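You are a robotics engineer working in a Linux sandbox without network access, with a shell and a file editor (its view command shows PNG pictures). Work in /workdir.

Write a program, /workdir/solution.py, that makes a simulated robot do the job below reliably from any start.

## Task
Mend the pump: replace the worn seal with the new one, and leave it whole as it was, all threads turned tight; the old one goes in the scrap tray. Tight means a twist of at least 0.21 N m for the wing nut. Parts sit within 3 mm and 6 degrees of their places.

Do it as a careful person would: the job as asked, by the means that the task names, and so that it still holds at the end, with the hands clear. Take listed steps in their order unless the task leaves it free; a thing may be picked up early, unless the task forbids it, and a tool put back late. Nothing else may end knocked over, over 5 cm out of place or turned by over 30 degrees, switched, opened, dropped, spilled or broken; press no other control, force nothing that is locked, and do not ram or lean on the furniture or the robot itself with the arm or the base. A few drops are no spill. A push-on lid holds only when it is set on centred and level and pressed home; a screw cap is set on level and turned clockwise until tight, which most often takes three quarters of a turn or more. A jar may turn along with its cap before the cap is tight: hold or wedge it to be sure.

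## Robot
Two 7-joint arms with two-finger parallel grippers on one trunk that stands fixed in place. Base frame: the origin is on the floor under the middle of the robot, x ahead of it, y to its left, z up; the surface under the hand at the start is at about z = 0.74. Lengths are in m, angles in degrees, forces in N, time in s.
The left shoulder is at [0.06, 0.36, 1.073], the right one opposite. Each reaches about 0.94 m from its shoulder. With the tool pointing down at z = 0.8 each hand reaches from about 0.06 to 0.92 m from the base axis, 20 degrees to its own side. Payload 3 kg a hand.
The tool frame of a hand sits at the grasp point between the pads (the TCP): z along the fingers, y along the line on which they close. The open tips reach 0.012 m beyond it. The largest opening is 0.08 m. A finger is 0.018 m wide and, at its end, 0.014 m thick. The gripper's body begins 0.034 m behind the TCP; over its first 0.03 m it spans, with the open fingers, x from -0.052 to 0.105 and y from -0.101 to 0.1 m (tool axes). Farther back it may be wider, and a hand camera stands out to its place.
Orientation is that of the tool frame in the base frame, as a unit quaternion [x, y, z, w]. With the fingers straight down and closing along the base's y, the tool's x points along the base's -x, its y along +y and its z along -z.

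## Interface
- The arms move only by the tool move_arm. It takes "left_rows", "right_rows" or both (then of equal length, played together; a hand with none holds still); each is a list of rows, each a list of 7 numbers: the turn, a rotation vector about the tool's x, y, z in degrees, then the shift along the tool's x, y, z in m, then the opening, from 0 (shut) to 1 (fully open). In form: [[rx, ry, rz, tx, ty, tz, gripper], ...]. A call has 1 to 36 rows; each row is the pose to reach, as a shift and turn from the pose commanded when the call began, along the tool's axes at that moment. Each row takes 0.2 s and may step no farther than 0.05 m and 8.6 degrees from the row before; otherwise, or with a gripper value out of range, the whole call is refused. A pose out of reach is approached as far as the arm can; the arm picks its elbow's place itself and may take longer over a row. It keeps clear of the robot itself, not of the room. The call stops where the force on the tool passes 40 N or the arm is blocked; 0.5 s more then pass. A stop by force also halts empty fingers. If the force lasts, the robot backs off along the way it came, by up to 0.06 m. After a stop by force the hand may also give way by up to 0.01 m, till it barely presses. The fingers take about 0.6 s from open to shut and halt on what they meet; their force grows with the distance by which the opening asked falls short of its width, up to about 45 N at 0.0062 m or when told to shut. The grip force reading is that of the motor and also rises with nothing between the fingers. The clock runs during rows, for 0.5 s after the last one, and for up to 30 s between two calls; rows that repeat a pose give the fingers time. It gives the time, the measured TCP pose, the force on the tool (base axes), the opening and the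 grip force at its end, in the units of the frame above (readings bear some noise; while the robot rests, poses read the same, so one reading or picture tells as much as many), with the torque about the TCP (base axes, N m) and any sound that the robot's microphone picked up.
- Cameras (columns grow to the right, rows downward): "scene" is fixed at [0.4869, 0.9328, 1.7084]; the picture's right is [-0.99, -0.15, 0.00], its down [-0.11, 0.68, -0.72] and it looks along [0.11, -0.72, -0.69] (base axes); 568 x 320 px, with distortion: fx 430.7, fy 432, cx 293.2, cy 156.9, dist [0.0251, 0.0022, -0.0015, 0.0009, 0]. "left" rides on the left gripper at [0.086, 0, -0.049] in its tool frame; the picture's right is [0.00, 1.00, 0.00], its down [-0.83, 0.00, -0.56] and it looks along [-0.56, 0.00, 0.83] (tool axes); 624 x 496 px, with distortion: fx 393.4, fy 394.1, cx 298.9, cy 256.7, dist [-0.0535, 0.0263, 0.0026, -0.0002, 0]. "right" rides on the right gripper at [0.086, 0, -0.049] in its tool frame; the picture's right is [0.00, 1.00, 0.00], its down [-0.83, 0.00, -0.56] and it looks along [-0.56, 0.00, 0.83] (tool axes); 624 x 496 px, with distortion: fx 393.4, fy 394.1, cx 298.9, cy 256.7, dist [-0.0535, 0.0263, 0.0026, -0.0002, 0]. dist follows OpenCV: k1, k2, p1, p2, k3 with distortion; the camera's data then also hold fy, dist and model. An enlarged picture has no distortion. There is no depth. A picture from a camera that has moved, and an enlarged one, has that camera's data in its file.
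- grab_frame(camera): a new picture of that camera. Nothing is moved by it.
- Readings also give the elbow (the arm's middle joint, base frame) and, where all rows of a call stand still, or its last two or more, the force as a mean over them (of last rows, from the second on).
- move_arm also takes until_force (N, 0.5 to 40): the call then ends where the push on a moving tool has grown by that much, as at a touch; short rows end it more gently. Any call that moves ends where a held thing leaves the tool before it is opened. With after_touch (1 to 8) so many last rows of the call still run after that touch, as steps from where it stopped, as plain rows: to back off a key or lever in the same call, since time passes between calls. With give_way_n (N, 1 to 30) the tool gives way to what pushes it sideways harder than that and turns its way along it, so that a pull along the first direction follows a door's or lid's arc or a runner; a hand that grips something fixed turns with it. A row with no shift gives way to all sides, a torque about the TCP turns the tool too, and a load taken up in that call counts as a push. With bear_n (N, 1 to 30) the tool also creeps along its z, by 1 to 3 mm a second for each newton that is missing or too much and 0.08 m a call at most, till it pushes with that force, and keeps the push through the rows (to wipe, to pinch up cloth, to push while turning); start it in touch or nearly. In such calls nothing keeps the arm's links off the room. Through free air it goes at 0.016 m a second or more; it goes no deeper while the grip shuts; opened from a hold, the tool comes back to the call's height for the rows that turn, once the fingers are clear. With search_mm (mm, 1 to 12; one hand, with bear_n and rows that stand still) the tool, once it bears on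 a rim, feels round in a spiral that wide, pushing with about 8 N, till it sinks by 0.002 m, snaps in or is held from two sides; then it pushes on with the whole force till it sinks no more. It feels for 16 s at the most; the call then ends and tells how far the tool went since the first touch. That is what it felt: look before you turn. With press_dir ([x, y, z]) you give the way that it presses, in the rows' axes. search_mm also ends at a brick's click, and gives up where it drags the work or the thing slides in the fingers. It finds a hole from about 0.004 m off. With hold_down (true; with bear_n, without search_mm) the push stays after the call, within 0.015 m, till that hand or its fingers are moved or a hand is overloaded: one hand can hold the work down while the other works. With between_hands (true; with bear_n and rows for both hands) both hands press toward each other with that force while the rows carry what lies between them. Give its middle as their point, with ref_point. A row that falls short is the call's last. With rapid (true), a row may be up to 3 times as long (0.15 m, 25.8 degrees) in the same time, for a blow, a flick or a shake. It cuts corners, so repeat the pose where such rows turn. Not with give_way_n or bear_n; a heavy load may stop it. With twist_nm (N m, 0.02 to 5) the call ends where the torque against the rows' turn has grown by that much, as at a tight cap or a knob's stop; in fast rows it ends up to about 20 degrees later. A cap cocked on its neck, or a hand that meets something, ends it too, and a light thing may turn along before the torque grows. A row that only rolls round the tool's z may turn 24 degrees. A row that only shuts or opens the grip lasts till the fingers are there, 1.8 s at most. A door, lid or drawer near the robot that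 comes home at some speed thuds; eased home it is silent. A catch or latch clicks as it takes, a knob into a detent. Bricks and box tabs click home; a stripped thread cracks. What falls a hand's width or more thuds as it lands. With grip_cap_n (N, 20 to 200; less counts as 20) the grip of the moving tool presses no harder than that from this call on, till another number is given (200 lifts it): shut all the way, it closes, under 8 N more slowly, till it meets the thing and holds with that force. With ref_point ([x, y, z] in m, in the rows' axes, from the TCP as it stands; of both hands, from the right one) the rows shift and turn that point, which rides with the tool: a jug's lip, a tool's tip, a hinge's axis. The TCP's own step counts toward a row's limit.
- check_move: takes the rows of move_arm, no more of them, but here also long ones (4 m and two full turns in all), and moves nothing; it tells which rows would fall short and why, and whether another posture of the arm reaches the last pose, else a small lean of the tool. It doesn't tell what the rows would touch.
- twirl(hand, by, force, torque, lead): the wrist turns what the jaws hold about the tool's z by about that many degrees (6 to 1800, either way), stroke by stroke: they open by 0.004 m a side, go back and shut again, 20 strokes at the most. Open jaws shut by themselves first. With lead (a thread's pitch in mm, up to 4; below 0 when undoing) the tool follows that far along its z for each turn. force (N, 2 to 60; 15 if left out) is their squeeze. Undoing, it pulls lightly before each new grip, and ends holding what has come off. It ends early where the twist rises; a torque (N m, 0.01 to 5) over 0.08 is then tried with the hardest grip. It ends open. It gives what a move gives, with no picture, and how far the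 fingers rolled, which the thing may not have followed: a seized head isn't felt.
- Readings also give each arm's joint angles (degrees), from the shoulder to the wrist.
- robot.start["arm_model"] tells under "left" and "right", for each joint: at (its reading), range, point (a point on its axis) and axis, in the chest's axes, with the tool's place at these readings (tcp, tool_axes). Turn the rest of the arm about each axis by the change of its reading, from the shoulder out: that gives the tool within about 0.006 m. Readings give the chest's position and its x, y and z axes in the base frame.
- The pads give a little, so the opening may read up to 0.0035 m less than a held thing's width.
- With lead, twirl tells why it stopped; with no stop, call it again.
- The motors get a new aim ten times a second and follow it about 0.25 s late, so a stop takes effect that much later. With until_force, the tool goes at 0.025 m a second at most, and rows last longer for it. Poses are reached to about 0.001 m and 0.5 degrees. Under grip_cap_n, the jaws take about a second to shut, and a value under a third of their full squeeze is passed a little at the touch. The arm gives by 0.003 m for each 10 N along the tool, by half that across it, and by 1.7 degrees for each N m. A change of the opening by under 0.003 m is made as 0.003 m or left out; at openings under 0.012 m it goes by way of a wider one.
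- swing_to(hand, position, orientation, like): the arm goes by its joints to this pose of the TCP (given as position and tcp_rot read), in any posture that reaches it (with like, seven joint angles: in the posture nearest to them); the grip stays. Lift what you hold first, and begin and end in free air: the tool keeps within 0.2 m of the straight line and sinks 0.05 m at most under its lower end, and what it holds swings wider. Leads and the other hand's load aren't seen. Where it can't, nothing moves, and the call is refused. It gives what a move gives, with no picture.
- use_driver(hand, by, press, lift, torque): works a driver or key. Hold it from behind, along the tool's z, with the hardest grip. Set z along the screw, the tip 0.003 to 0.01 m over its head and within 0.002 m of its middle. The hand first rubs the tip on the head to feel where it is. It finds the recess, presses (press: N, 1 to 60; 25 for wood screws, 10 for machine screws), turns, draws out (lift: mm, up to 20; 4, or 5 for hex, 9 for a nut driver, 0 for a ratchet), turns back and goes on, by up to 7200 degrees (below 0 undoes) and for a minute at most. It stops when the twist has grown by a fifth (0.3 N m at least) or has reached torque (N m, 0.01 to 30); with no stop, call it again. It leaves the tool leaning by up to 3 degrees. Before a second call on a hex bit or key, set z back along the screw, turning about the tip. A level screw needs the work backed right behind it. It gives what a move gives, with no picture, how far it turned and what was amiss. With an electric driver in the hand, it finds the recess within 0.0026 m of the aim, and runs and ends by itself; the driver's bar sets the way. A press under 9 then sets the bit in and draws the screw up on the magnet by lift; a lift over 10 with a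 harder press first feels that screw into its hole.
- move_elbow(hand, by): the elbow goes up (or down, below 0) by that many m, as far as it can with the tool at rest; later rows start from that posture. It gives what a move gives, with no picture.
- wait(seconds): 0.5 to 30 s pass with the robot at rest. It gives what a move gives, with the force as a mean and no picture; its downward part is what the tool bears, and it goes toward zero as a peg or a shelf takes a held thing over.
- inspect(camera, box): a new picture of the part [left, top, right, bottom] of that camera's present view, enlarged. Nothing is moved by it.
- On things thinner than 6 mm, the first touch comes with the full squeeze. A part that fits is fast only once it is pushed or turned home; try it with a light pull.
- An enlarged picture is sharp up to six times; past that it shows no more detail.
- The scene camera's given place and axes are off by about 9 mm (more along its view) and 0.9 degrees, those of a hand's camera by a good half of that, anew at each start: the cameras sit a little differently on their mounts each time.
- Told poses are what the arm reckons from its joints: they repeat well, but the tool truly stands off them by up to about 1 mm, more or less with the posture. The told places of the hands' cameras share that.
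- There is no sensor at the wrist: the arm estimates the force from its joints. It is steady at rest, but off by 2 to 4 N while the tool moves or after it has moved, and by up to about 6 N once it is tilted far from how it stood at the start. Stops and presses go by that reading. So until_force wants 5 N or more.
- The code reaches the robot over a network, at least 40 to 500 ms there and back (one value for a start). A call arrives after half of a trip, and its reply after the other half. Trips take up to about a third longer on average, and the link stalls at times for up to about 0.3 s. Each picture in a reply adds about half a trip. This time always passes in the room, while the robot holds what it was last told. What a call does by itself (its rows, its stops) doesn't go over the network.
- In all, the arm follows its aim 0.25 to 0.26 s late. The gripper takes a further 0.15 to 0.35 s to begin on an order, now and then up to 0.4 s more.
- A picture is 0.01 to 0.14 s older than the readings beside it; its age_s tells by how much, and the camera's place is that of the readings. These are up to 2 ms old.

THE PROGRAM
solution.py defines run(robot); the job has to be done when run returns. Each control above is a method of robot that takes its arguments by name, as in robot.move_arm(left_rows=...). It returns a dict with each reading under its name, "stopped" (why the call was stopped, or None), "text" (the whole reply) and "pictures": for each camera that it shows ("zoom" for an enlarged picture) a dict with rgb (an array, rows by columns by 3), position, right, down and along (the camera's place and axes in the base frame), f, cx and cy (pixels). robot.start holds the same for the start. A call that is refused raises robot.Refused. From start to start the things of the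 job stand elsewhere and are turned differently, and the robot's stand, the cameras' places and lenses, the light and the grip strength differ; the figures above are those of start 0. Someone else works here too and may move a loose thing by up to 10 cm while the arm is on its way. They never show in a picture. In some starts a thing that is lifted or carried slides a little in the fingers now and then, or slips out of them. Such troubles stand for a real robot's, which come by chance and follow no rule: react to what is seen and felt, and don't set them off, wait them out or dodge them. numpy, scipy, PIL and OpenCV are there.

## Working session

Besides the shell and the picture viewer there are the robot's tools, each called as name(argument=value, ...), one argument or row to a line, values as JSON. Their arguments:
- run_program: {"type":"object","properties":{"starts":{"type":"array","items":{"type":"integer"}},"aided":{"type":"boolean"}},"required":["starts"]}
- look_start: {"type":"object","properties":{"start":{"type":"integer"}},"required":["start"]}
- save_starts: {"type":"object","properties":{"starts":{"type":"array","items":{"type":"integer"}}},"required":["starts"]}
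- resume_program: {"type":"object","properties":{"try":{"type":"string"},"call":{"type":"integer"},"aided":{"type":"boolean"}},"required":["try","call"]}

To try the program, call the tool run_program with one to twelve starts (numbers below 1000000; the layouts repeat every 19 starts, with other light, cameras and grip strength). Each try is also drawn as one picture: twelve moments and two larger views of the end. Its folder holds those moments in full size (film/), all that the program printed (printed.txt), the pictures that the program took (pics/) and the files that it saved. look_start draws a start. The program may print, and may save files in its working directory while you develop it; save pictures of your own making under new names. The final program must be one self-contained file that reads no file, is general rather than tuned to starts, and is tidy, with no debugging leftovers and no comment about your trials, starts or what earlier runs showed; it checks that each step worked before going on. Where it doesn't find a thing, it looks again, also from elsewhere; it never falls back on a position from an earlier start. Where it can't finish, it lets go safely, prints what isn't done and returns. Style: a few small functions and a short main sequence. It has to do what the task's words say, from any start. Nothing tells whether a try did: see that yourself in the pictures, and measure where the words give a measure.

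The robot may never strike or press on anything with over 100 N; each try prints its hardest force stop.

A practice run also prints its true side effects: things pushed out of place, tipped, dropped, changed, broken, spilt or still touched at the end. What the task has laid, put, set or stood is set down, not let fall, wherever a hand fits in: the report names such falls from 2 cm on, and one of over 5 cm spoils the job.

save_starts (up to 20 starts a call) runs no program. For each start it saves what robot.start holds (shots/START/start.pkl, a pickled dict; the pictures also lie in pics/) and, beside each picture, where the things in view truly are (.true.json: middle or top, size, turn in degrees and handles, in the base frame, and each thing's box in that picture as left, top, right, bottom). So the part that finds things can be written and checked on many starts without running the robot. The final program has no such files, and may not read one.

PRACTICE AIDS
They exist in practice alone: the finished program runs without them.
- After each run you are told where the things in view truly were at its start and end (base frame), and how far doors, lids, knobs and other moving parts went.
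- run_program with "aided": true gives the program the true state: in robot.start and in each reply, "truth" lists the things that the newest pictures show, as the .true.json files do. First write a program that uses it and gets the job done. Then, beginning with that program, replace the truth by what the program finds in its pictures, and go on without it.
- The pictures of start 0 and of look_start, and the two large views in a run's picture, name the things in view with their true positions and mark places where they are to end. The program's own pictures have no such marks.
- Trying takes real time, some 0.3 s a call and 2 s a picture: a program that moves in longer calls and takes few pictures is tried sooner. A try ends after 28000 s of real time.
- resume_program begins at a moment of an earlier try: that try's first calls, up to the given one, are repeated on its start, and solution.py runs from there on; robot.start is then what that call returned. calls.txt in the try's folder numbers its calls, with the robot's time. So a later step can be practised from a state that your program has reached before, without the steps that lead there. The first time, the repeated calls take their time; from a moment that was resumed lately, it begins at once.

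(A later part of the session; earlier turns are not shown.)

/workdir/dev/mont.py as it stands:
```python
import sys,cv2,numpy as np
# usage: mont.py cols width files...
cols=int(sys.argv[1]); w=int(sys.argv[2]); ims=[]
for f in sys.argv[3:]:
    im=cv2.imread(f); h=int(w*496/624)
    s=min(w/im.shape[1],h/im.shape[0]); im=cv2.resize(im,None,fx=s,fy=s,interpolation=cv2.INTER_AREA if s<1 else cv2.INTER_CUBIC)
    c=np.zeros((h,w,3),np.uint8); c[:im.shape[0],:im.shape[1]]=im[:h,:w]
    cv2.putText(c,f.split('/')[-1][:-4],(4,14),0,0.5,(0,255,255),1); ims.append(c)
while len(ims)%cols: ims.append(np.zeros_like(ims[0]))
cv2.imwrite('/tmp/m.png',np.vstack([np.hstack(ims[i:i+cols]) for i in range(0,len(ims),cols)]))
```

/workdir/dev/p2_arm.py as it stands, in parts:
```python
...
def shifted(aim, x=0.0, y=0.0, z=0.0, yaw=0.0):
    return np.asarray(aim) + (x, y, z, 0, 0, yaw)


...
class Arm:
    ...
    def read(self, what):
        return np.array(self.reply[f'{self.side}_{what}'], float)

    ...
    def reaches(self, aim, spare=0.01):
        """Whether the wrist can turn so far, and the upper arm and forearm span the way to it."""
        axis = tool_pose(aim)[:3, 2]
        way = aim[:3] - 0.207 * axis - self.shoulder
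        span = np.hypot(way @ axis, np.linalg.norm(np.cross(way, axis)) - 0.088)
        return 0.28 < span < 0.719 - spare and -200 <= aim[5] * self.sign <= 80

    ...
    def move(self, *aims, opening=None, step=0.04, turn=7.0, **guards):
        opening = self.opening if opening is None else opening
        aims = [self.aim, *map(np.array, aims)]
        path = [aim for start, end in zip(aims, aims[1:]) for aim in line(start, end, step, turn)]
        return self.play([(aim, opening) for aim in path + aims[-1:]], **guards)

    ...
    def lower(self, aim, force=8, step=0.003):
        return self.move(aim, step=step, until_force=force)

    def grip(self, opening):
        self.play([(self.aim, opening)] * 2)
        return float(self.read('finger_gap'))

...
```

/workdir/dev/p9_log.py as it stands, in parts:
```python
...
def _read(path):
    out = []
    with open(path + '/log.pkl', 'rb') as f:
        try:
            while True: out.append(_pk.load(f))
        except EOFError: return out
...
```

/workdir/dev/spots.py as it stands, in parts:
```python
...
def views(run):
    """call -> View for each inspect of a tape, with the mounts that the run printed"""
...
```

resume_program(
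  try="runs/029_start0",
  call=164,
  aided=true,
)

```text
start 0: the program ran to its end; ended at 648 s after 18 calls; force stops 0; side effects: none; picture: runs/030_start0/film.png
truly, at the start (base frame, m): new seal middle [0.571, -0.064, 0.747], turned 117.0 degrees; three eared casing middle [0.676, 0.16, 0.823], turned -90.0 degrees; impeller retainer middle [0.675, 0.16, 0.828], turned -90.0 degrees; wing nut middle [0.726, 0.16, 0.826], turned -90.0 degrees; wing nut middle [0.653, 0.206, 0.826], turned -90.0 degrees; wing nut middle [0.653, 0.114, 0.826], turned -90.0 degrees; scrap top [0.723, 0.007, 0.744], turned -88.0 degrees; scrap tray middle [0.723, 0.007, 0.751], turned -88.0 degrees; leaflet middle [0.931, 0.111, 0.873], turned -102.0 degrees
truly, at the end (base frame, m): new seal middle [0.574, -0.065, 0.747], turned 118.0 degrees; vaned impeller middle [0.582, 0.12, 0.753], turned -174.0 degrees; three eared casing middle [0.416, 0.06, 0.771], turned -91.0 degrees; impeller retainer middle [0.474, 0.32, 0.747], turned -88.0 degrees; wing nut middle [0.495, 0.2, 0.748], turned -15.0 degrees; wing nut middle [0.494, 0.26, 0.748], turned -15.0 degrees; wing nut middle [0.555, 0.339, 0.748], turned -15.0 degrees; worn seal middle [0.541, -0.065, 0.747], turned -22.0 degrees; scrap top [0.723, 0.007, 0.744], turned -88.0 degrees
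 0.3 90.1] F [-3.8, -2.5, -0.7] Tz -0.69 gap 0.0218  
  162 538s r move<pull_off_seal<mend n6 [ 0.4502 -0.0516  0.9202] [90.1  0.4 90.1] F [-1.4, -1.1, 0.9] Tz -0.48 gap 0.0218  
  163 543s r move<pull_off_seal<mend n22 [ 0.4501 -0.2     0.9201] [ 0.  0. 60.] F [0.6, 1.9, 0.5] Tz 0.06 gap 0.0218  
  164 547s l move<pull_off_seal<mend n14 [0.4503 0.0003 0.9202] [ -0.1  -0.2 -90.1] F [0.2, -0.1, -1.1] Tz 0.22 gap 0.0179  
  165 580s l move<travel<approach n16 [0.5728 0.4611 0.8107] [-0.2 -0.2  3.2] F [-1.5, 0.0, 0.6] Tz 0.19 gap 0.0  
the impeller left the fingers
  166 583s l move<travel<hunt n12 [0.395  0.4974 0.9898] [ 0.  -0.1 22.1] F [-1.4, -0.3, 0.8] Tz 0.21 gap 0.08  
    167 spot impeller span 0.130 agree 0.14 [0.5512 0.3445 0.7398] yaw 34.0 moved [ -22.6 -116.6    0. ]
  168 589s l move<travel<hunt n16 [0.4339 0.5886 0.9899] [ -0.   -0.3 -68. ] F [-1.5, 0.0, -0.1] Tz 0.17 gap 0.08  
    169 spot impeller span 0.130 agree 0.21 [0.5518 0.3475 0.7398] yaw 15.9 moved [ -21.9 -113.7    0. ]
  170 597s l move<travel<hunt n27 [0.4684 0.4542 0.9896] [ 0.3 -0.2 97.2] F [-1.1, 0.7, 0.1] Tz 0.12 gap 0.08  
    171 spot impeller span 0.130 agree 0.12 [0.4528 0.5513 0.7398] yaw 3.5 moved [-121.    90.1    0. ]
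  172 607s l move<travel<hunt n36 [0.5225 0.5448 0.9902] [   0.1    0.  -144.3] F [0.7, -0.5, -0.5] Tz 0.13 gap 0.08  
  173 608s l move<travel<hunt n4 [0.5249 0.5504 0.9904] [   0.1    0.  -157.7] F [-0.4, -1.2, -0.9] Tz 0.08 gap 0.08  
    174 spot impeller span 0.130 agree 0.27 [0.5567 0.3443 0.7398] yaw -28.1 moved [ -17.1 -116.9    0. ]
  175 617s l move<travel<hunt n29 [0.3951 0.4975 0.9893] [ 0.1 -0.3 21.9] F [-0.2, -0.1, 0.3] Tz 0.05 gap 0.08  
    176 spot impeller span 0.300 agree 0.13 [0.4664 0.3282 0.7398] yaw 26.8 moved [-107.4 -132.9    0. ]
  177 627s l move<travel<hunt n16 [0.4342 0.5888 0.9894] [ -0.2  -0.  -67.8] F [-0.4, 0.0, 1.2] Tz 0.14 gap 0.08  
    178 spot impeller span 0.300 agree 0.47 [0.4733 0.3271 0.7398] yaw -1.6 moved [-100.5 -134.     0. ]
  179 637s l move<travel<travel n18 [0.277  0.4053 1.079 ] [-0.  -0.4 22. ] F [0.7, 0.9, -0.1] Tz 0.07 gap 0.08  
  180 641s r move<travel<approach n14 [0.724  0.0066 0.8096] [ 0.1  0.1 15.7] F [0.1, 0.8, 1.1] Tz 0.06 gap 0.0  
Not finished: the worn seal left the fingers
  181 643s l move<travel<run n4 [0.2771 0.4052 1.079 ] [-0.  -0.4 22. ] F [-0.5, 0.2, 0.1] Tz 0.08 gap 0.08  
  182 648s r move<travel<run n24 [ 0.3598 -0.4202  1.0804] [-0.   0.2  0.2] F [1.0, 1.0, 0.8] Tz 0.0 gap 0.0
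```

```bash
cd /workdir/dev; python3 - <<'EOF'
exec(open('/workdir/dev/spots.py').read())
L = _read('/workdir/runs/030_start0')
for i in (165, 180):
    print(L[i][2]['text']); print(np.round(L[i][1].get('left_rows') or L[i][1].get('right_rows'), 3))
EOF
rm /tmp/rp/*; python3 replay.py 030_start0 165 182 >/dev/null; python3 mont.py 3 620 /tmp/rp/1*.png
```

```text
clock: 580.0
left_position: [0.5728, 0.4611, 0.8107]
left_tcp_rot: [-0.028, 1.0, -0.002, 0.002]
left_wrist_force: [-1.5, 0.0, 0.6]
left_wrist_torque: [0.0, -0.06, 0.19]
left_finger_gap: 0.0
left_finger_force: 31.1
left_joint angles: [30.5, 30.1, -38.3, 130.2, 37.9, 30.8, -34.4]
left_elbow: [0.2709, 0.2949, 1.314]
right_position: [0.45, -0.2001, 0.9203]
right_tcp_rot: [-0.5, 0.866, 0.002, 0.001]
right_wrist_force: [0.0, -0.2, 2.7]
right_wrist_torque: [0.23, 0.15, 0.0]
right_finger_gap: 0.0
right_finger_force: 31.4
right_joint angles: [69.7, -9.5, -49.0, 151.5, -12.1, 35.3, -29.1]
right_elbow: [0.119, -0.3799, 1.3939]
left joints allow a turn about the tool's z of: [240.0, -170.0]
chest position: [0.0, -0.0001, 1.0731]
chest axes: [[1.0, 0.0, 0.0], [0.0, 1.0, -0.0001], [0.0, 0.0001, 1.0]]
[[  0.      0.      0.      0.      0.      0.      0.   ]
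 [  0.015  -0.018  -6.465   0.033   0.019   0.      0.   ]
 [  0.032  -0.034 -12.93    0.066   0.037   0.      0.   ]
 [  0.05   -0.049 -19.394   0.098   0.056   0.      0.   ]
 [  0.071  -0.062 -25.859   0.131   0.074   0.      0.   ]
 [  0.093  -0.072 -32.324   0.164   0.093   0.      0.   ]
 [  0.117  -0.081 -38.789   0.197   0.112   0.      0.   ]
 [  0.143  -0.087 -45.254   0.229   0.13    0.      0.   ]
 [  0.17   -0.091 -51.719   0.262   0.149   0.      0.   ]
 [  0.199  -0.092 -58.183   0.295   0.167   0.      0.   ]
 [  0.229  -0.091 -64.648   0.328   0.186   0.      0.   ]
 [  0.26   -0.087 -71.113   0.36    0.205   0.      0.   ]
 [  0.26   -0.087 -71.113   0.36    0.205   0.036   0.   ]
 [  0.26   -0.087 -71.113   0.36    0.205   0.073   0.   ]
 [  0.26   -0.087 -71.113   0.36    0.205   0.109   0.   ]
 [  0.26   -0.087 -71.113   0.36    0.205   0.109   0.   ]]
clock: 641.0
left_position: [0.2771, 0.4051, 1.079]
left_tcp_rot: [-0.191, 0.982, -0.001, 0.003]
left_wrist_force: [-0.4, 0.1, 0.2]
left_wrist_torque: [0.05, -0.08, 0.08]
left_finger_gap: 0.08
left_finger_force: 0.0
left_joint angles: [4.8, -69.0, -13.6, 166.9, -12.7, 81.4, 23.7]
left_elbow: [-0.2041, 0.4018, 1.261]
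right_position: [0.724, 0.0066, 0.8096]
right_tcp_rot: [-0.137, 0.991, 0.001, -0.001]
right_wrist_force: [0.1, 0.8, 1.1]
right_wrist_torque: [-0.1, 0.09, 0.06]
right_finger_gap: 0.0
right_finger_force: 31.0
right_joint angles: [50.1, 63.4, -33.5, 66.7, 35.1, 59.6, -1.8]
right_elbow: [0.2961, -0.1489, 1.1529]
right joints allow a turn about the tool's z of: [130.0, -230.0]
chest position: [0.0, -0.0002, 1.0731]
chest axes: [[1.0, 0.0, 0.0], [0.0, 1.0, 0.0], [0.0, 0.0, 1.0]]
[[ 0.     0.     0.     0.     0.     0.     0.   ]
 [ 0.    -0.     4.915 -0.035 -0.015  0.     0.   ]
 [ 0.    -0.     9.83  -0.07  -0.03   0.     0.   ]
 [ 0.    -0.    14.745 -0.105 -0.045  0.     0.   ]
 [ 0.    -0.    19.66  -0.141 -0.06   0.     0.   ]
 [ 0.    -0.    24.575 -0.176 -0.074  0.     0.   ]
 [ 0.    -0.    29.49  -0.211 -0.089  0.     0.   ]
 [ 0.    -0.    34.406 -0.246 -0.104  0.     0.   ]
 [ 0.    -0.    39.321 -0.281 -0.119  0.     0.   ]
 [ 0.    -0.    44.236 -0.316 -0.134  0.     0.   ]
 [ 0.    -0.    44.236 -0.316 -0.134  0.037  0.   ]
 [ 0.    -0.    44.236 -0.316 -0.134  0.074  0.   ]
 [ 0.    -0.    44.236 -0.316 -0.134  0.111  0.   ]
 [ 0.    -0.    44.236 -0.316 -0.134  0.111  0.   ]]
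```

View /tmp/m.png

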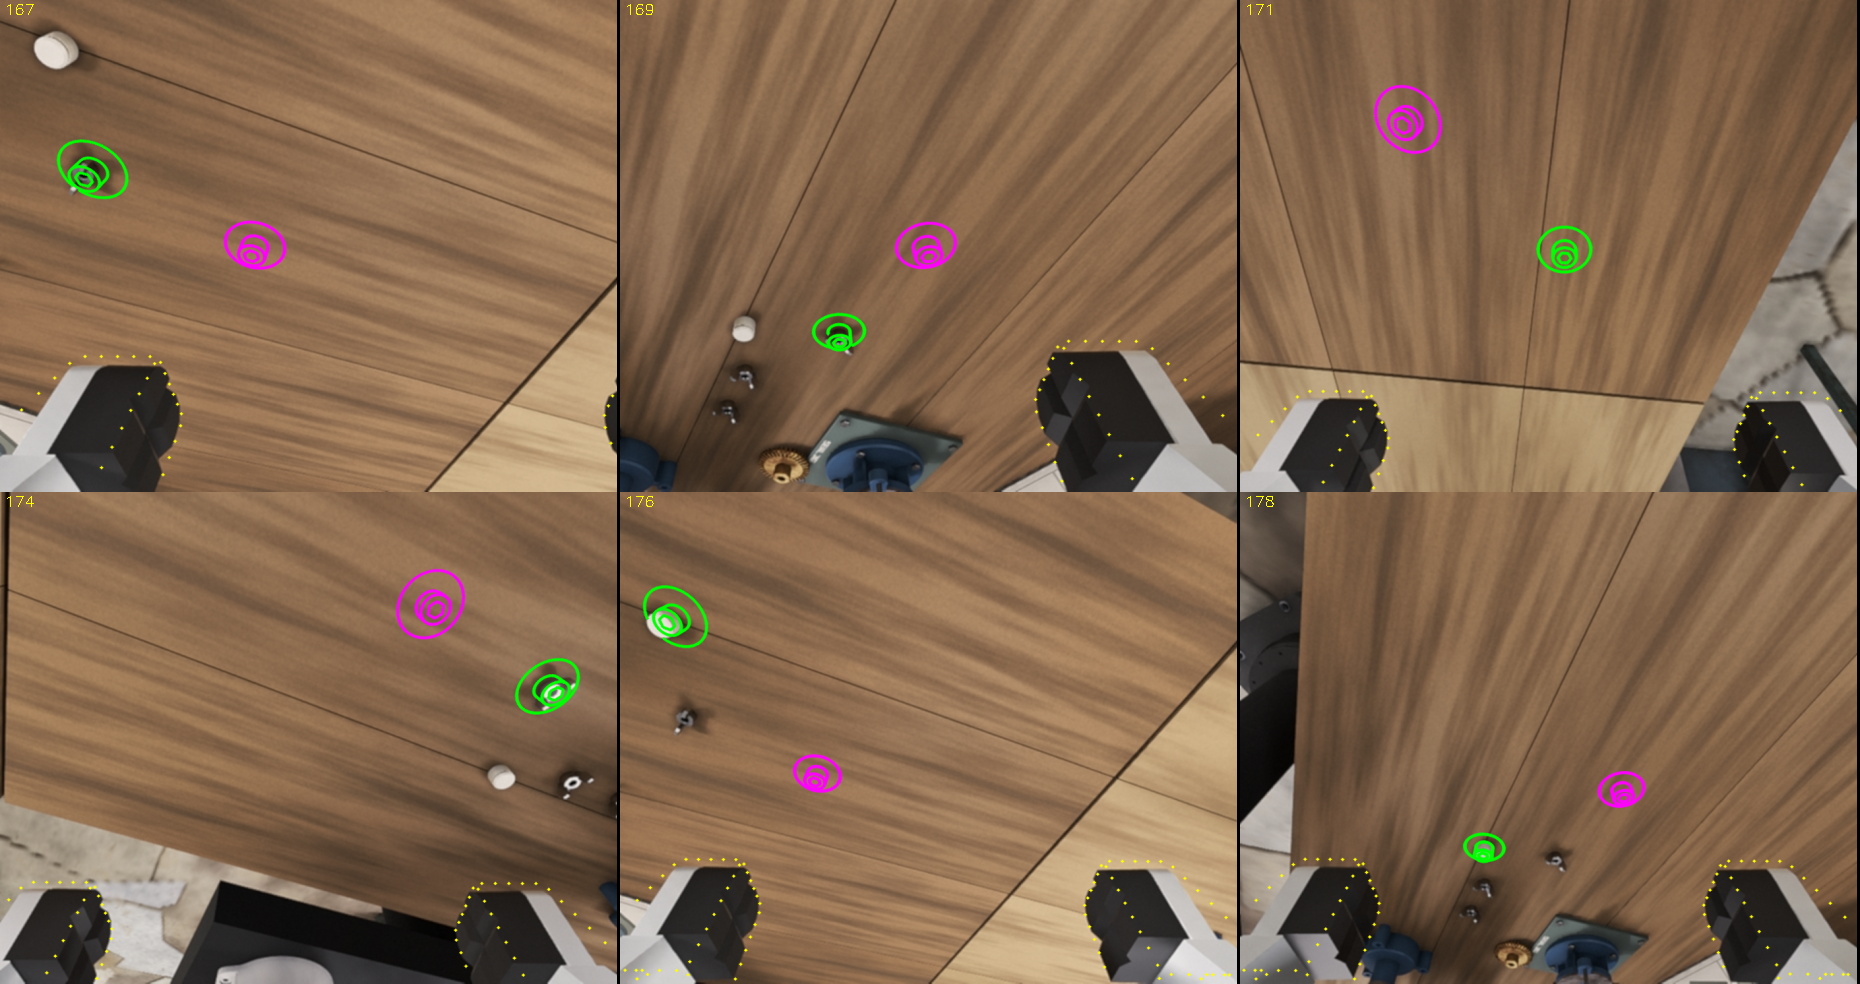

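View /workdir/runs/030_start0/film.png

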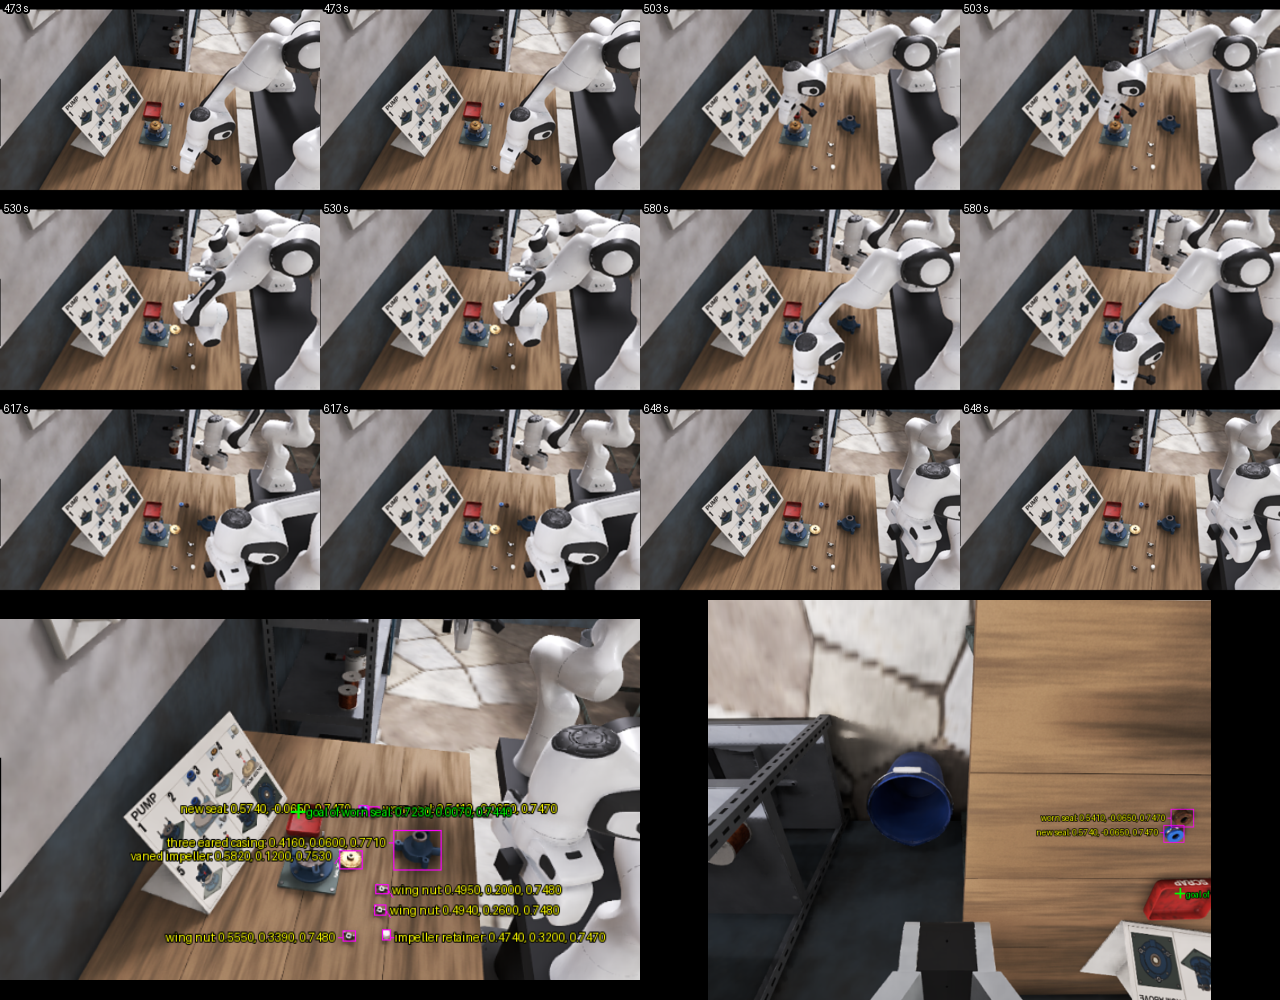

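```bash
cd /workdir/dev
cat > x2.py <<'EOF'

np.set_printoptions(precision=1, suppress=True, linewidth=200)
def run(robot):
    a = Arm(robot, 'left'); rng = np.random.default_rng(0); b = Arm(robot, 'right'); b.move(b.home)
    def seal(cam='left'):
        for cam in (cam, 'scene'):
            for t in robot.grab_frame(camera=cam)['truth']:
                if t['name'] == 'new seal': return t
    a.move(a.home)
    t = seal('scene')
    if t is None: print('no seal'); return
    pump = np.array([x['centre'] for x in robot.grab_frame(camera='scene')['truth'] if 'casing' in x['name']][0])
    places = [pump[:2] + (-.2, .15), pump[:2] + (-.2, -.1)]
    for k in range(12):
        c = np.array(t['centre'])
        aim = np.array([c[0], c[1], .7555, 0, 0, 0])
        if not a.reaches(aim) or np.linalg.norm(c[:2] - pump[:2]) < .14 or c[0] > pump[0] + .05 or c[2] < .7: print('cannot', t); return
        a.move(shifted(a.aim, z=.92 - a.aim[2]), shifted(aim, z=.165), shifted(aim, z=.015), opening=.04); a.lower(aim); g = a.grip(0)
        t0 = a.reply['clock']
        if g < .01: print(k, 'missed'); a.move(shifted(aim, z=.1), opening=.04); t = seal(); continue
        to = np.array([*places[k % 2], .7555, 0, 0, 0]); out = []
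        for w in (shifted(aim, z=.1), shifted(to, z=.1), shifted(to, z=.012)):
            ok = a.move(w); t = seal()
            if not ok or a.read('finger_gap') < .01:
                print(k, 'DROP at %.1f s' % (a.reply['clock'] - t0), a.read('position') * 1000, 'from', c * 1000, 'to', to[:2] * 1000, a.reply.get('heard'), a.reply['stopped'], t and (t['centre'], t.get('tilt'))); break
            out.append('%s t%s g%.1f' % ((np.array(t['centre']) - a.read('position')) * 1000, t.get('tilt'), a.read('finger_gap') * 1000) if t else None)
        else:
            a.lower(shifted(to, z=-.0005), 6, .002); a.grip(.04)
        print(k, out)
        a.move(shifted(a.aim, z=.08), opening=.04); t = seal()
        if t is None: print('lost'); return
EOF
cat p1_vision.py p2_arm.py x2.py > ../solution.py
```

```text
(no output)
```

run_program(
  starts=[0,1,2,4,5,7,9,10,11,12,13,14],
  aided=true,
)

```text
start 0: the program ran to its end; ended at 150 s after 102 calls; force stops 1, the hardest at 40 N; side effects: none; picture: runs/031_start0/film.png
truly, at the start (base frame, m): new seal middle [0.571, -0.064, 0.747], turned 117.0 degrees; three eared casing middle [0.676, 0.16, 0.823], turned -90.0 degrees; impeller retainer middle [0.675, 0.16, 0.828], turned -90.0 degrees; wing nut middle [0.726, 0.16, 0.826], turned -90.0 degrees; wing nut middle [0.653, 0.206, 0.826], turned -90.0 degrees; wing nut middle [0.653, 0.114, 0.826], turned -90.0 degrees; scrap top [0.723, 0.007, 0.744], turned -88.0 degrees; scrap tray middle [0.723, 0.007, 0.751], turned -88.0 degrees; leaflet middle [0.931, 0.111, 0.873], turned -102.0 degrees
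truly, at the end (base frame, m): 
0 ['[-0.7  0.1 -8.3] t0 g21.8', '[ 0.  -0.5 -8.6] t0 g21.8', '[-1.   0.1 -8.1] t0 g21.8']
1 ['[-0.9 -0.2 -8.6] t0 g21.8', '[-0.5 -0.2 -8.8] t0 g21.8', '[-0.7  0.1 -7.9] t0 g21.8']
2 ['[ 1.  -0.4 -8.4] t0 g21.8', '[ 1.  -0.8 -8.6] t0 g21.8', '[ 0.8 -0.3 -8.2] t0 g21.8']
3 DROP at 4.1 s [476.  101.9 855.2] from [477. 310. 747.] to [476.  60.] thud stopped in row 6 (left hand): the held thing left the tool; the commanded pose is now the measured one ([0.454, 0.159, 0.751], 90)
3 ['[-0.6 -0.2 -8.5] t0 g21.8']
4 ['[  1.7  -0.4 -11.4] t88 g21.5', '[  0.6   0.2 -11.6] t88 g21.5', '[  0.8   0.1 -11.8] t88 g21.5']
5 ['[-0.5  0.2 -4.6] t90 g21.8', '[-0.4  0.5 -2.5] t90 g21.8', '[-0.9 -0.3 -4.3] t90 g21.8']
6 ['[-0.1  0.  -4.6] t90 g21.8', '[-0.6 -0.1 -4.1] t90 g21.8', '[ 0.1 -0.5 -4. ] t90 g21.8']
7 DROP at 3.0 s [476.  302.1 855.7] from [476. 311. 751.] to [476.  60.] None stopped in row 1 (left hand): the held thing left the tool; the commanded pose is now the measured one None
7 ['[ -81.7   -2.7 -104.7] t161 g22.2']
lost

start 1: the program ran to its end; ended at 5 s after 4 calls; force stops 0; side effects: none; picture: runs/031_start1/film.png
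truly, at the start (base frame, m): new seal middle [0.744, 0.272, 0.747], turned 35.0 degrees; three eared casing middle [0.776, 0.16, 0.823], turned -90.0 degrees; wing nut middle [0.826, 0.16, 0.826], turned -90.0 degrees; wing nut middle [0.753, 0.206, 0.826], turned -90.0 degrees; wing nut middle [0.753, 0.114, 0.826], turned -90.0 degrees; scrap top [0.673, 0.028, 0.744], turned -44.0 degrees
truly, at the end (base frame, m): new seal middle [0.744, 0.272, 0.747], turned 35.0 degrees; three eared casing middle [0.776, 0.16, 0.823], turned -90.0 degrees; wing nut middle [0.826, 0.16, 0.826], turned -90.0 degrees; wing nut middle [0.753, 0.206, 0.826], turned -90.0 degrees; wing nut middle [0.753, 0.114, 0.826], turned -90.0 degrees; scrap top [0.673, 0.028, 0.744], turned -44.0 degrees
cannot {'name': 'new seal', 'centre': [0.744, 0.272, 0.747], 'size': [0.024, 0.024, 0.014], 'yaw': 35.0, 'tilt': 0, 'foot_top_z': [0.74, 0.754]}

start 2: the program ran to its end; ended at 5 s after 4 calls; force stops 0; side effects: none; picture: runs/031_start2/film.png
truly, at the start (base frame, m): new seal middle [0.735, 0.166, 0.747], turned -3.0 degrees; three eared casing middle [0.626, 0.21, 0.823], turned -90.0 degrees; wing nut middle [0.676, 0.21, 0.826], turned -90.0 degrees; wing nut middle [0.603, 0.256, 0.826], turned -90.0 degrees; wing nut middle [0.603, 0.164, 0.826], turned -90.0 degrees; scrap top [0.685, -0.04, 0.744], turned -90.0 degrees; scrap tray middle [0.685, -0.04, 0.751], turned -90.0 degrees
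truly, at the end (base frame, m): three eared casing middle [0.626, 0.21, 0.823], turned -90.0 degrees; wing nut middle [0.676, 0.21, 0.826], turned -90.0 degrees; wing nut middle [0.603, 0.256, 0.826], turned -90.0 degrees; wing nut middle [0.603, 0.164, 0.826], turned -90.0 degrees; scrap top [0.685, -0.04, 0.744], turned -90.0 degrees
cannot {'name': 'new seal', 'centre': [0.735, 0.166, 0.747], 'size': [0.024, 0.024, 0.014], 'yaw': -3.0, 'tilt': 0, 'foot_top_z': [0.74, 0.754]}

start 4: the program ran to its end; ended at 193 s after 160 calls; force stops 0; side effects: none; picture: runs/031_start4/film.png
truly, at the start (base frame, m): new seal middle [0.691, -0.028, 0.747], turned 32.0 degrees; three eared casing middle [0.676, 0.16, 0.823], turned -90.0 degrees; impeller retainer middle [0.675, 0.16, 0.828], turned -90.0 degrees; wing nut middle [0.726, 0.16, 0.826], turned -90.0 degrees; wing nut middle [0.653, 0.206, 0.826], turned -90.0 degrees; wing nut middle [0.653, 0.114, 0.826], turned -90.0 degrees; scrap top [0.548, 0.119, 0.744], turned 92.0 degrees; scrap tray middle [0.548, 0.119, 0.751], turned 92.0 degrees
truly, at the end (base frame, m): new seal middle [0.476, 0.06, 0.747], turned 23.0 degrees; three eared casing middle [0.676, 0.16, 0.823], turned -90.0 degrees; impeller retainer middle [0.675, 0.16, 0.828], turned -90.0 degrees; wing nut middle [0.726, 0.16, 0.826], turned -90.0 degrees; wing nut middle [0.653, 0.206, 0.826], turned -90.0 degrees; wing nut middle [0.653, 0.114, 0.826], turned -90.0 degrees; scrap top [0.548, 0.119, 0.744], turned 92.0 degrees; scrap tray middle [0.548, 0.119, 0.751], turned 92.0 degrees; leaflet middle [0.894, 0.183, 0.873], turned -89.0 degrees
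0 ['[-0.2 -0.4 -8.6] t0 g22.6', '[ 0.4 -0.3 -8.8] t0 g22.6', '[ 0.2 -0.4 -8.6] t0 g22.6']
1 ['[ 0.5  0.2 -8.7] t0 g22.6', '[-0.2  0.1 -8. ] t0 g22.6', '[-0.1 -0.1 -8.2] t0 g22.6']
2 ['[-0.2  0.  -9.1] t0 g22.6', '[-0.2 -0.1 -8.6] t0 g22.6', '[ 0.  -0.3 -8. ] t0 g22.6']
3 ['[-0.3  0.  -8.5] t0 g22.6', '[ 0.3  0.  -8.2] t0 g22.6', '[-0.6 -0.4 -9.1] t0 g22.6']
4 ['[-0.4 -0.1 -8.7] t0 g22.6', '[-0.8 -0.3 -8.2] t0 g22.6', '[-0.4 -0.8 -8.7] t0 g22.6']
5 ['[-0.8  0.1 -8.5] t0 g22.6', '[-0.4  0.3 -8.7] t0 g22.6', '[ 0.  -0.1 -9.1] t0 g22.6']
6 ['[ 0.  -0.6 -8.2] t0 g22.2', '[-0.3 -0.3 -8. ] t0 g22.2', '[ 0.1  0.1 -8.2] t0 g22.2']
7 ['[-0.5  0.4 -8.3] t0 g22.2', '[ 0.2  0.2 -8.3] t0 g22.2', '[-0.1  0.3 -8.3] t0 g22.2']
8 ['[-0.9 -0.3 -8.3] t0 g21.8', '[-0.8 -0.2 -8.1] t0 g21.8', '[-0.6  0.  -8.2] t0 g21.8']
9 ['[ 0.4 -0.1 -8.2] t0 g21.8', '[ 0.7  0.2 -7.9] t0 g21.8', '[ 0.2 -0.4 -8.1] t0 g21.8']
10 ['[-0.6 -0.4 -8.2] t0 g21.8', '[-0.9  0.1 -8.6] t0 g21.8', '[-0.5  0.  -7.8] t0 g21.8']
11 ['[-0.1  0.4 -8.4] t0 g21.8', '[ 0.  -0.4 -8.4] t0 g21.8', '[-0.2  0.4 -8.1] t0 g21.8']

start 5: the program ran to its end; ended at 5 s after 4 calls; force stops 0; side effects: none; picture: runs/031_start5/film.png
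truly, at the start (base frame, m): new seal middle [0.511, 0.159, 0.747], turned 53.0 degrees; three eared casing middle [0.626, 0.21, 0.823], turned -90.0 degrees; impeller retainer middle [0.625, 0.21, 0.828], turned -90.0 degrees; wing nut middle [0.676, 0.21, 0.826], turned -90.0 degrees; wing nut middle [0.603, 0.256, 0.826], turned -90.0 degrees; wing nut middle [0.603, 0.164, 0.826], turned -90.0 degrees; scrap top [0.62, -0.009, 0.744], turned 46.0 degrees; scrap tray middle [0.62, -0.009, 0.751], turned 46.0 degrees
truly, at the end (base frame, m): new seal middle [0.511, 0.159, 0.747], turned 53.0 degrees; three eared casing middle [0.626, 0.21, 0.823], turned -90.0 degrees; impeller retainer middle [0.625, 0.21, 0.828], turned -90.0 degrees; wing nut middle [0.676, 0.21, 0.826], turned -90.0 degrees; wing nut middle [0.603, 0.256, 0.826], turned -90.0 degrees; wing nut middle [0.603, 0.164, 0.826], turned -90.0 degrees; scrap top [0.62, -0.009, 0.744], turned 46.0 degrees
cannot {'name': 'new seal', 'centre': [0.511, 0.159, 0.747], 'size': [0.024, 0.024, 0.014], 'yaw': 53.0, 'tilt': 0, 'foot_top_z': [0.74, 0.754]}

start 7: the program ran to its end; ended at 5 s after 4 calls; force stops 0; side effects: none; picture: runs/031_start7/film.png
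truly, at the start (base frame, m): new seal middle [0.772, 0.233, 0.747], turned 15.0 degrees; three eared casing middle [0.726, 0.11, 0.823], turned -90.0 degrees; wing nut middle [0.776, 0.11, 0.826], turned -90.0 degrees; wing nut middle [0.703, 0.156, 0.826], turned -90.0 degrees; wing nut middle [0.703, 0.064, 0.826], turned -90.0 degrees; scrap top [0.785, -0.14, 0.744], turned -90.0 degrees
truly, at the end (base frame, m): new seal middle [0.772, 0.233, 0.747], turned 15.0 degrees; three eared casing middle [0.726, 0.11, 0.823], turned -90.0 degrees; wing nut middle [0.776, 0.11, 0.826], turned -90.0 degrees; wing nut middle [0.703, 0.156, 0.826], turned -90.0 degrees; wing nut middle [0.703, 0.064, 0.826], turned -90.0 degrees; scrap top [0.785, -0.14, 0.744], turned -90.0 degrees
cannot {'name': 'new seal', 'centre': [0.772, 0.233, 0.747], 'size': [0.024, 0.024, 0.014], 'yaw': 15.0, 'tilt': 0, 'foot_top_z': [0.74, 0.754]}

start 9: the program ran to its end; ended at 208 s after 160 calls; force stops 0; side effects: none; picture: runs/031_start9/film.png
truly, at the start (base frame, m): new seal middle [0.667, 0.271, 0.747], turned -58.0 degrees; three eared casing middle [0.626, 0.11, 0.823], turned -90.0 degrees; impeller retainer middle [0.625, 0.11, 0.828], turned -90.0 degrees; wing nut middle [0.676, 0.11, 0.826], turned -90.0 degrees; wing nut middle [0.603, 0.156, 0.826], turned -90.0 degrees; wing nut middle [0.603, 0.064, 0.826], turned -90.0 degrees; scrap top [0.613, -0.048, 0.744], turned 125.0 degrees; scrap tray middle [0.613, -0.048, 0.751], turned 125.0 degrees; leaflet middle [0.888, -0.016, 0.873], turned -93.0 degrees
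truly, at the end (base frame, m): new seal middle [0.426, 0.01, 0.747], turned -68.0 degrees; scrap top [0.613, -0.048, 0.744], turned 125.0 degrees; scrap tray middle [0.613, -0.048, 0.751], turned 125.0 degrees
0 ['[-0.6  0.3 -8.5] t0 g22.6', '[ 0.4 -0.1 -9.1] t0 g22.6', '[ 0.1 -0.2 -8.5] t0 g22.6']
1 ['[-0.5  0.1 -8.8] t0 g22.6', '[-0.5  0.2 -8.1] t0 g22.6', '[-0.1 -0.4 -9.1] t0 g22.6']
2 ['[ 0.2 -0.6 -8.8] t0 g22.4', '[ 1.1 -0.1 -8.6] t0 g22.4', '[ 0.2 -0.1 -8.3] t0 g22.4']
3 ['[ 0.7 -0.3 -8.8] t0 g22.4', '[ 1.3  0.5 -8.7] t0 g22.4', '[ 1.2  0.  -8.4] t0 g22.4']
4 ['[ 0.7 -0.8 -8.9] t0 g22.2', '[ 0.7 -0.4 -8.6] t0 g22.2', '[ 0.8 -0.4 -8.7] t0 g22.2']
5 ['[ 0.5 -0.1 -8.2] t0 g22.2', '[ 0.5 -0.4 -9. ] t0 g22.2', '[ 0.3 -0.5 -9.1] t0 g22.2']
6 ['[ 0.5 -0.6 -8.7] t0 g21.8', '[ 0.6 -0.4 -8.3] t0 g21.8', '[ 1.  -0.2 -8.7] t0 g21.8']
7 ['[-0.1 -0.1 -9.4] t0 g21.8', '[ 0.6 -0.1 -9.1] t0 g21.8', '[ 0.4  0.  -8.7] t0 g21.8']
8 ['[ 0.3  0.1 -8.9] t0 g21.8', '[ 0.5 -0.1 -9.1] t0 g21.8', '[ 0.8 -0.6 -8.3] t0 g21.8']
9 ['[ 0.6  0.  -8.4] t0 g21.8', '[ 0.2  0.7 -7.7] t0 g21.8', '[ 0.7 -0.6 -8.5] t0 g21.8']
10 ['[ 0.2 -0.5 -8.4] t0 g21.8', '[ 0.2 -0.3 -9.3] t0 g21.8', '[ 0.1  0.3 -8.8] t0 g21.8']
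11 ['[ 0.1 -0.4 -8.6] t0 g21.8', '[ 1.1 -0.3 -8.2] t0 g21.8', '[ 1.  -0.1 -8.8] t0 g21.8']

start 10: the program ran to its end; ended at 126 s after 92 calls; force stops 0; side effects: none; picture: runs/031_start10/film.png
truly, at the start (base frame, m): new seal middle [0.543, -0.044, 0.747], turned 39.0 degrees; three eared casing middle [0.726, 0.06, 0.823], turned -90.0 degrees; wing nut middle [0.776, 0.06, 0.826], turned -90.0 degrees; wing nut middle [0.703, 0.106, 0.826], turned -90.0 degrees; wing nut middle [0.703, 0.014, 0.826], turned -90.0 degrees; scrap top [0.749, -0.166, 0.744], turned 164.0 degrees; scrap tray middle [0.749, -0.166, 0.751], turned 164.0 degrees
truly, at the end (base frame, m): 
0 ['[-0.6  0.8 -9.3] t0 g23.1', '[-1.4  0.3 -8.7] t0 g23.1', '[-0.9  0.7 -8.4] t0 g23.1']
1 ['[ 0.9  0.5 -8.1] t0 g23.1', '[ 1.1  0.9 -8.7] t0 g23.1', '[ 0.4  0.5 -8.3] t0 g23.1']
2 ['[-1.1  0.6 -9.2] t0 g23.1', '[-1.1  0.6 -8.8] t0 g23.1', '[-1.6  0.5 -8.2] t0 g23.1']
3 ['[ 0.1  0.4 -7.9] t0 g23.1', '[ 0.1  0.2 -8.9] t0 g23.1', '[-0.1  0.2 -8. ] t0 g23.1']
4 ['[-0.6  0.6 -8.9] t0 g23.1', '[-0.2  0.1 -8.6] t0 g23.1', '[-0.2  0.4 -8.8] t0 g23.1']
5 ['[ 0.1  0.9 -8.6] t0 g23.1', '[ 0.4  1.  -8.2] t0 g23.1', '[ 0.1  0.4 -8.3] t0 g23.1']
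6 DROP at 3.8 s [526.6 209.4 855.1] from [527. -39. 747.] to [526. 210.] thud stopped in row 8 (left hand): the held thing left the tool; the commanded pose is now the measured one ([0.384, 0.371, 0.755], 60)
6 ['[-1.1  0.6 -8.6] t0 g22.9']
lost

start 11: the program ran to its end; ended at 206 s after 160 calls; force stops 0; side effects: none; picture: runs/031_start11/film.png
truly, at the start (base frame, m): new seal middle [0.657, 0.157, 0.747], turned 103.0 degrees; three eared casing middle [0.726, 0.01, 0.823], turned -90.0 degrees; wing nut middle [0.776, 0.01, 0.826], turned -90.0 degrees; wing nut middle [0.703, 0.056, 0.826], turned -90.0 degrees; wing nut middle [0.703, -0.036, 0.826], turned -90.0 degrees; scrap top [0.601, -0.11, 0.744], turned -14.0 degrees; scrap tray middle [0.601, -0.11, 0.751], turned -14.0 degrees
truly, at the end (base frame, m): new seal middle [0.526, -0.09, 0.747], turned 107.0 degrees; three eared casing middle [0.726, 0.01, 0.823], turned -90.0 degrees; wing nut middle [0.776, 0.01, 0.826], turned -90.0 degrees; wing nut middle [0.703, 0.056, 0.826], turned -90.0 degrees; wing nut middle [0.703, -0.036, 0.826], turned -90.0 degrees; scrap top [0.601, -0.11, 0.744], turned -14.0 degrees; scrap tray middle [0.601, -0.11, 0.751], turned -14.0 degrees
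0 ['[ 0.  -0.4 -9. ] t0 g22.7', '[-0.9 -0.3 -8.3] t0 g22.7', '[-0.6 -0.1 -8.8] t0 g22.7']
1 ['[ 0.1  0.5 -9.2] t0 g22.7', '[ 0.5 -0.2 -8.6] t0 g22.7', '[ 0.  -0.2 -9.5] t0 g22.7']
2 ['[ 0.5 -0.4 -8.6] t0 g22.6', '[ 0.6 -0.2 -8.8] t0 g22.6', '[ 1.1 -0.4 -8.3] t0 g22.6']
3 ['[ 0.1 -0.1 -8.8] t0 g22.6', '[ 0.5  0.5 -8.8] t0 g22.6', '[-0.3  0.2 -8.7] t0 g22.6']
4 ['[ 1.   0.7 -8.7] t0 g22.5', '[ 0.3 -0.1 -8.3] t0 g22.5', '[ 0.8 -0.2 -8.6] t0 g22.5']
5 ['[-0.1 -0.3 -8.5] t0 g22.6', '[ 0.1  0.3 -8.3] t0 g22.6', '[-0.7  0.  -8.9] t0 g22.6']
6 ['[ 0.1  0.5 -8.9] t0 g22.5', '[-0.2 -0.5 -8.5] t0 g22.5', '[ 0.8  0.4 -8.7] t0 g22.5']
7 ['[-0.6  0.1 -8.6] t0 g22.5', '[ 0.  -0.2 -8.8] t0 g22.5', '[-0.8  0.  -8.5] t0 g22.5']
8 ['[ 0.1  0.1 -8.4] t0 g22.4', '[ 0.4 -0.3 -8.4] t0 g22.4', '[ 0.8 -0.1 -8.3] t0 g22.4']
9 ['[ 0.1  0.  -8.7] t0 g22.4', '[ 0.1  0.5 -9.5] t0 g22.4', '[ 0.4  0.2 -9.4] t0 g22.4']
10 ['[ 0.2 -0.2 -8.8] t0 g22.4', '[-0.2 -0.6 -8.5] t0 g22.4', '[ 0.5 -0.5 -8.3] t0 g22.4']
11 ['[-0.9  0.2 -8.6] t0 g22.2', '[-0.7  0.2 -7.9] t0 g22.2', '[ 0.2 -0.6 -8.5] t0 g22.2']

start 12: the program ran to its end; ended at 5 s after 4 calls; force stops 0; side effects: none; picture: runs/031_start12/film.png
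truly, at the start (base frame, m): new seal middle [0.655, -0.117, 0.747], turned -174.0 degrees; three eared casing middle [0.676, 0.01, 0.823], turned -90.0 degrees; wing nut middle [0.726, 0.01, 0.826], turned -90.0 degrees; wing nut middle [0.653, 0.056, 0.826], turned -90.0 degrees; wing nut middle [0.653, -0.036, 0.826], turned -90.0 degrees; scrap top [0.735, -0.24, 0.744], turned -90.0 degrees; scrap tray middle [0.735, -0.24, 0.751], turned -90.0 degrees
truly, at the end (base frame, m): new seal middle [0.655, -0.117, 0.747], turned -174.0 degrees; three eared casing middle [0.676, 0.01, 0.823], turned -90.0 degrees; wing nut middle [0.726, 0.01, 0.826], turned -90.0 degrees; wing nut middle [0.653, 0.056, 0.826], turned -90.0 degrees; wing nut middle [0.653, -0.036, 0.826], turned -90.0 degrees; scrap top [0.735, -0.24, 0.744], turned -90.0 degrees
cannot {'name': 'new seal', 'centre': [0.655, -0.117, 0.747], 'size': [0.024, 0.024, 0.014], 'yaw': -174.0, 'tilt': 0, 'foot_top_z': [0.74, 0.754]}

start 13: the program ran to its end; ended at 98 s after 64 calls; force stops 12, the hardest at 60 N; side effects: none; picture: runs/031_start13/film.png
truly, at the start (base frame, m): new seal middle [0.609, 0.214, 0.747], turned 60.0 degrees; three eared casing middle [0.626, 0.06, 0.823], turned -90.0 degrees; impeller retainer middle [0.625, 0.06, 0.828], turned -90.0 degrees; wing nut middle [0.676, 0.06, 0.826], turned -90.0 degrees; wing nut middle [0.603, 0.106, 0.826], turned -90.0 degrees; wing nut middle [0.603, 0.014, 0.826], turned -90.0 degrees; scrap top [0.685, -0.19, 0.744], turned -90.0 degrees; scrap tray middle [0.685, -0.19, 0.751], turned -90.0 degrees
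truly, at the end (base frame, m): new seal middle [0.609, 0.214, 0.747], turned 60.0 degrees; three eared casing middle [0.626, 0.06, 0.823], turned -90.0 degrees; wing nut middle [0.603, 0.014, 0.826], turned -90.0 degrees; scrap top [0.685, -0.19, 0.744], turned -90.0 degrees; leaflet middle [0.851, 0.148, 0.873], turned -82.0 degrees; scrap tray middle [0.685, -0.19, 0.751], turned -90.0 degrees
0 missed
1 missed
2 missed
3 missed
4 missed
5 missed
6 missed
7 missed
8 missed
9 missed
10 missed
11 missed

start 14: the program ran to its end; ended at 87 s after 64 calls; force stops 10, the hardest at 50 N; side effects: none; picture: runs/031_start14/film.png
truly, at the start (base frame, m): new seal middle [0.607, 0.007, 0.747], turned 66.0 degrees; three eared casing middle [0.626, 0.16, 0.823], turned -90.0 degrees; impeller retainer middle [0.625, 0.16, 0.828], turned -90.0 degrees; wing nut middle [0.676, 0.16, 0.826], turned -90.0 degrees; wing nut middle [0.603, 0.206, 0.826], turned -90.0 degrees; wing nut middle [0.603, 0.114, 0.826], turned -90.0 degrees; scrap top [0.685, -0.09, 0.744], turned -90.0 degrees; scrap tray middle [0.685, -0.09, 0.751], turned -90.0 degrees
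truly, at the end (base frame, m): new seal middle [0.607, 0.007, 0.747], turned 66.0 degrees; three eared casing middle [0.626, 0.16, 0.823], turned -90.0 degrees; impeller retainer middle [0.625, 0.16, 0.828], turned -90.0 degrees; wing nut middle [0.676, 0.16, 0.826], turned -90.0 degrees; wing nut middle [0.603, 0.206, 0.826], turned -90.0 degrees; wing nut middle [0.603, 0.114, 0.826], turned -85.0 degrees; scrap top [0.685, -0.09, 0.744], turned -90.0 degrees; scrap tray middle [0.685, -0.09, 0.751], turned -90.0 degrees; leaflet middle [0.902, 0.129, 0.873], turned -92.0 degrees
0 missed
1 missed
2 missed
3 missed
4 missed
5 missed
6 missed
7 missed
8 missed
9 missed
10 missed
11 missed
```

```bash
cd /workdir; ls runs/031_start0/pics | tail -8; ls runs/031_start10/pics | tail -8; python3 dev/mont.py 3 620 $(ls runs/031_start0/pics/*.png | tail -5) $(ls runs/031_start10/pics/*.png | tail -4)
```

```text
122_left.json
122_left.png
123_scene.json
123_scene.png
125_left.json
125_left.png
126_scene.json
126_scene.png
106_left.json
106_left.png
108_left.json
108_left.png
111_left.json
111_left.png
112_scene.json
112_scene.png
```

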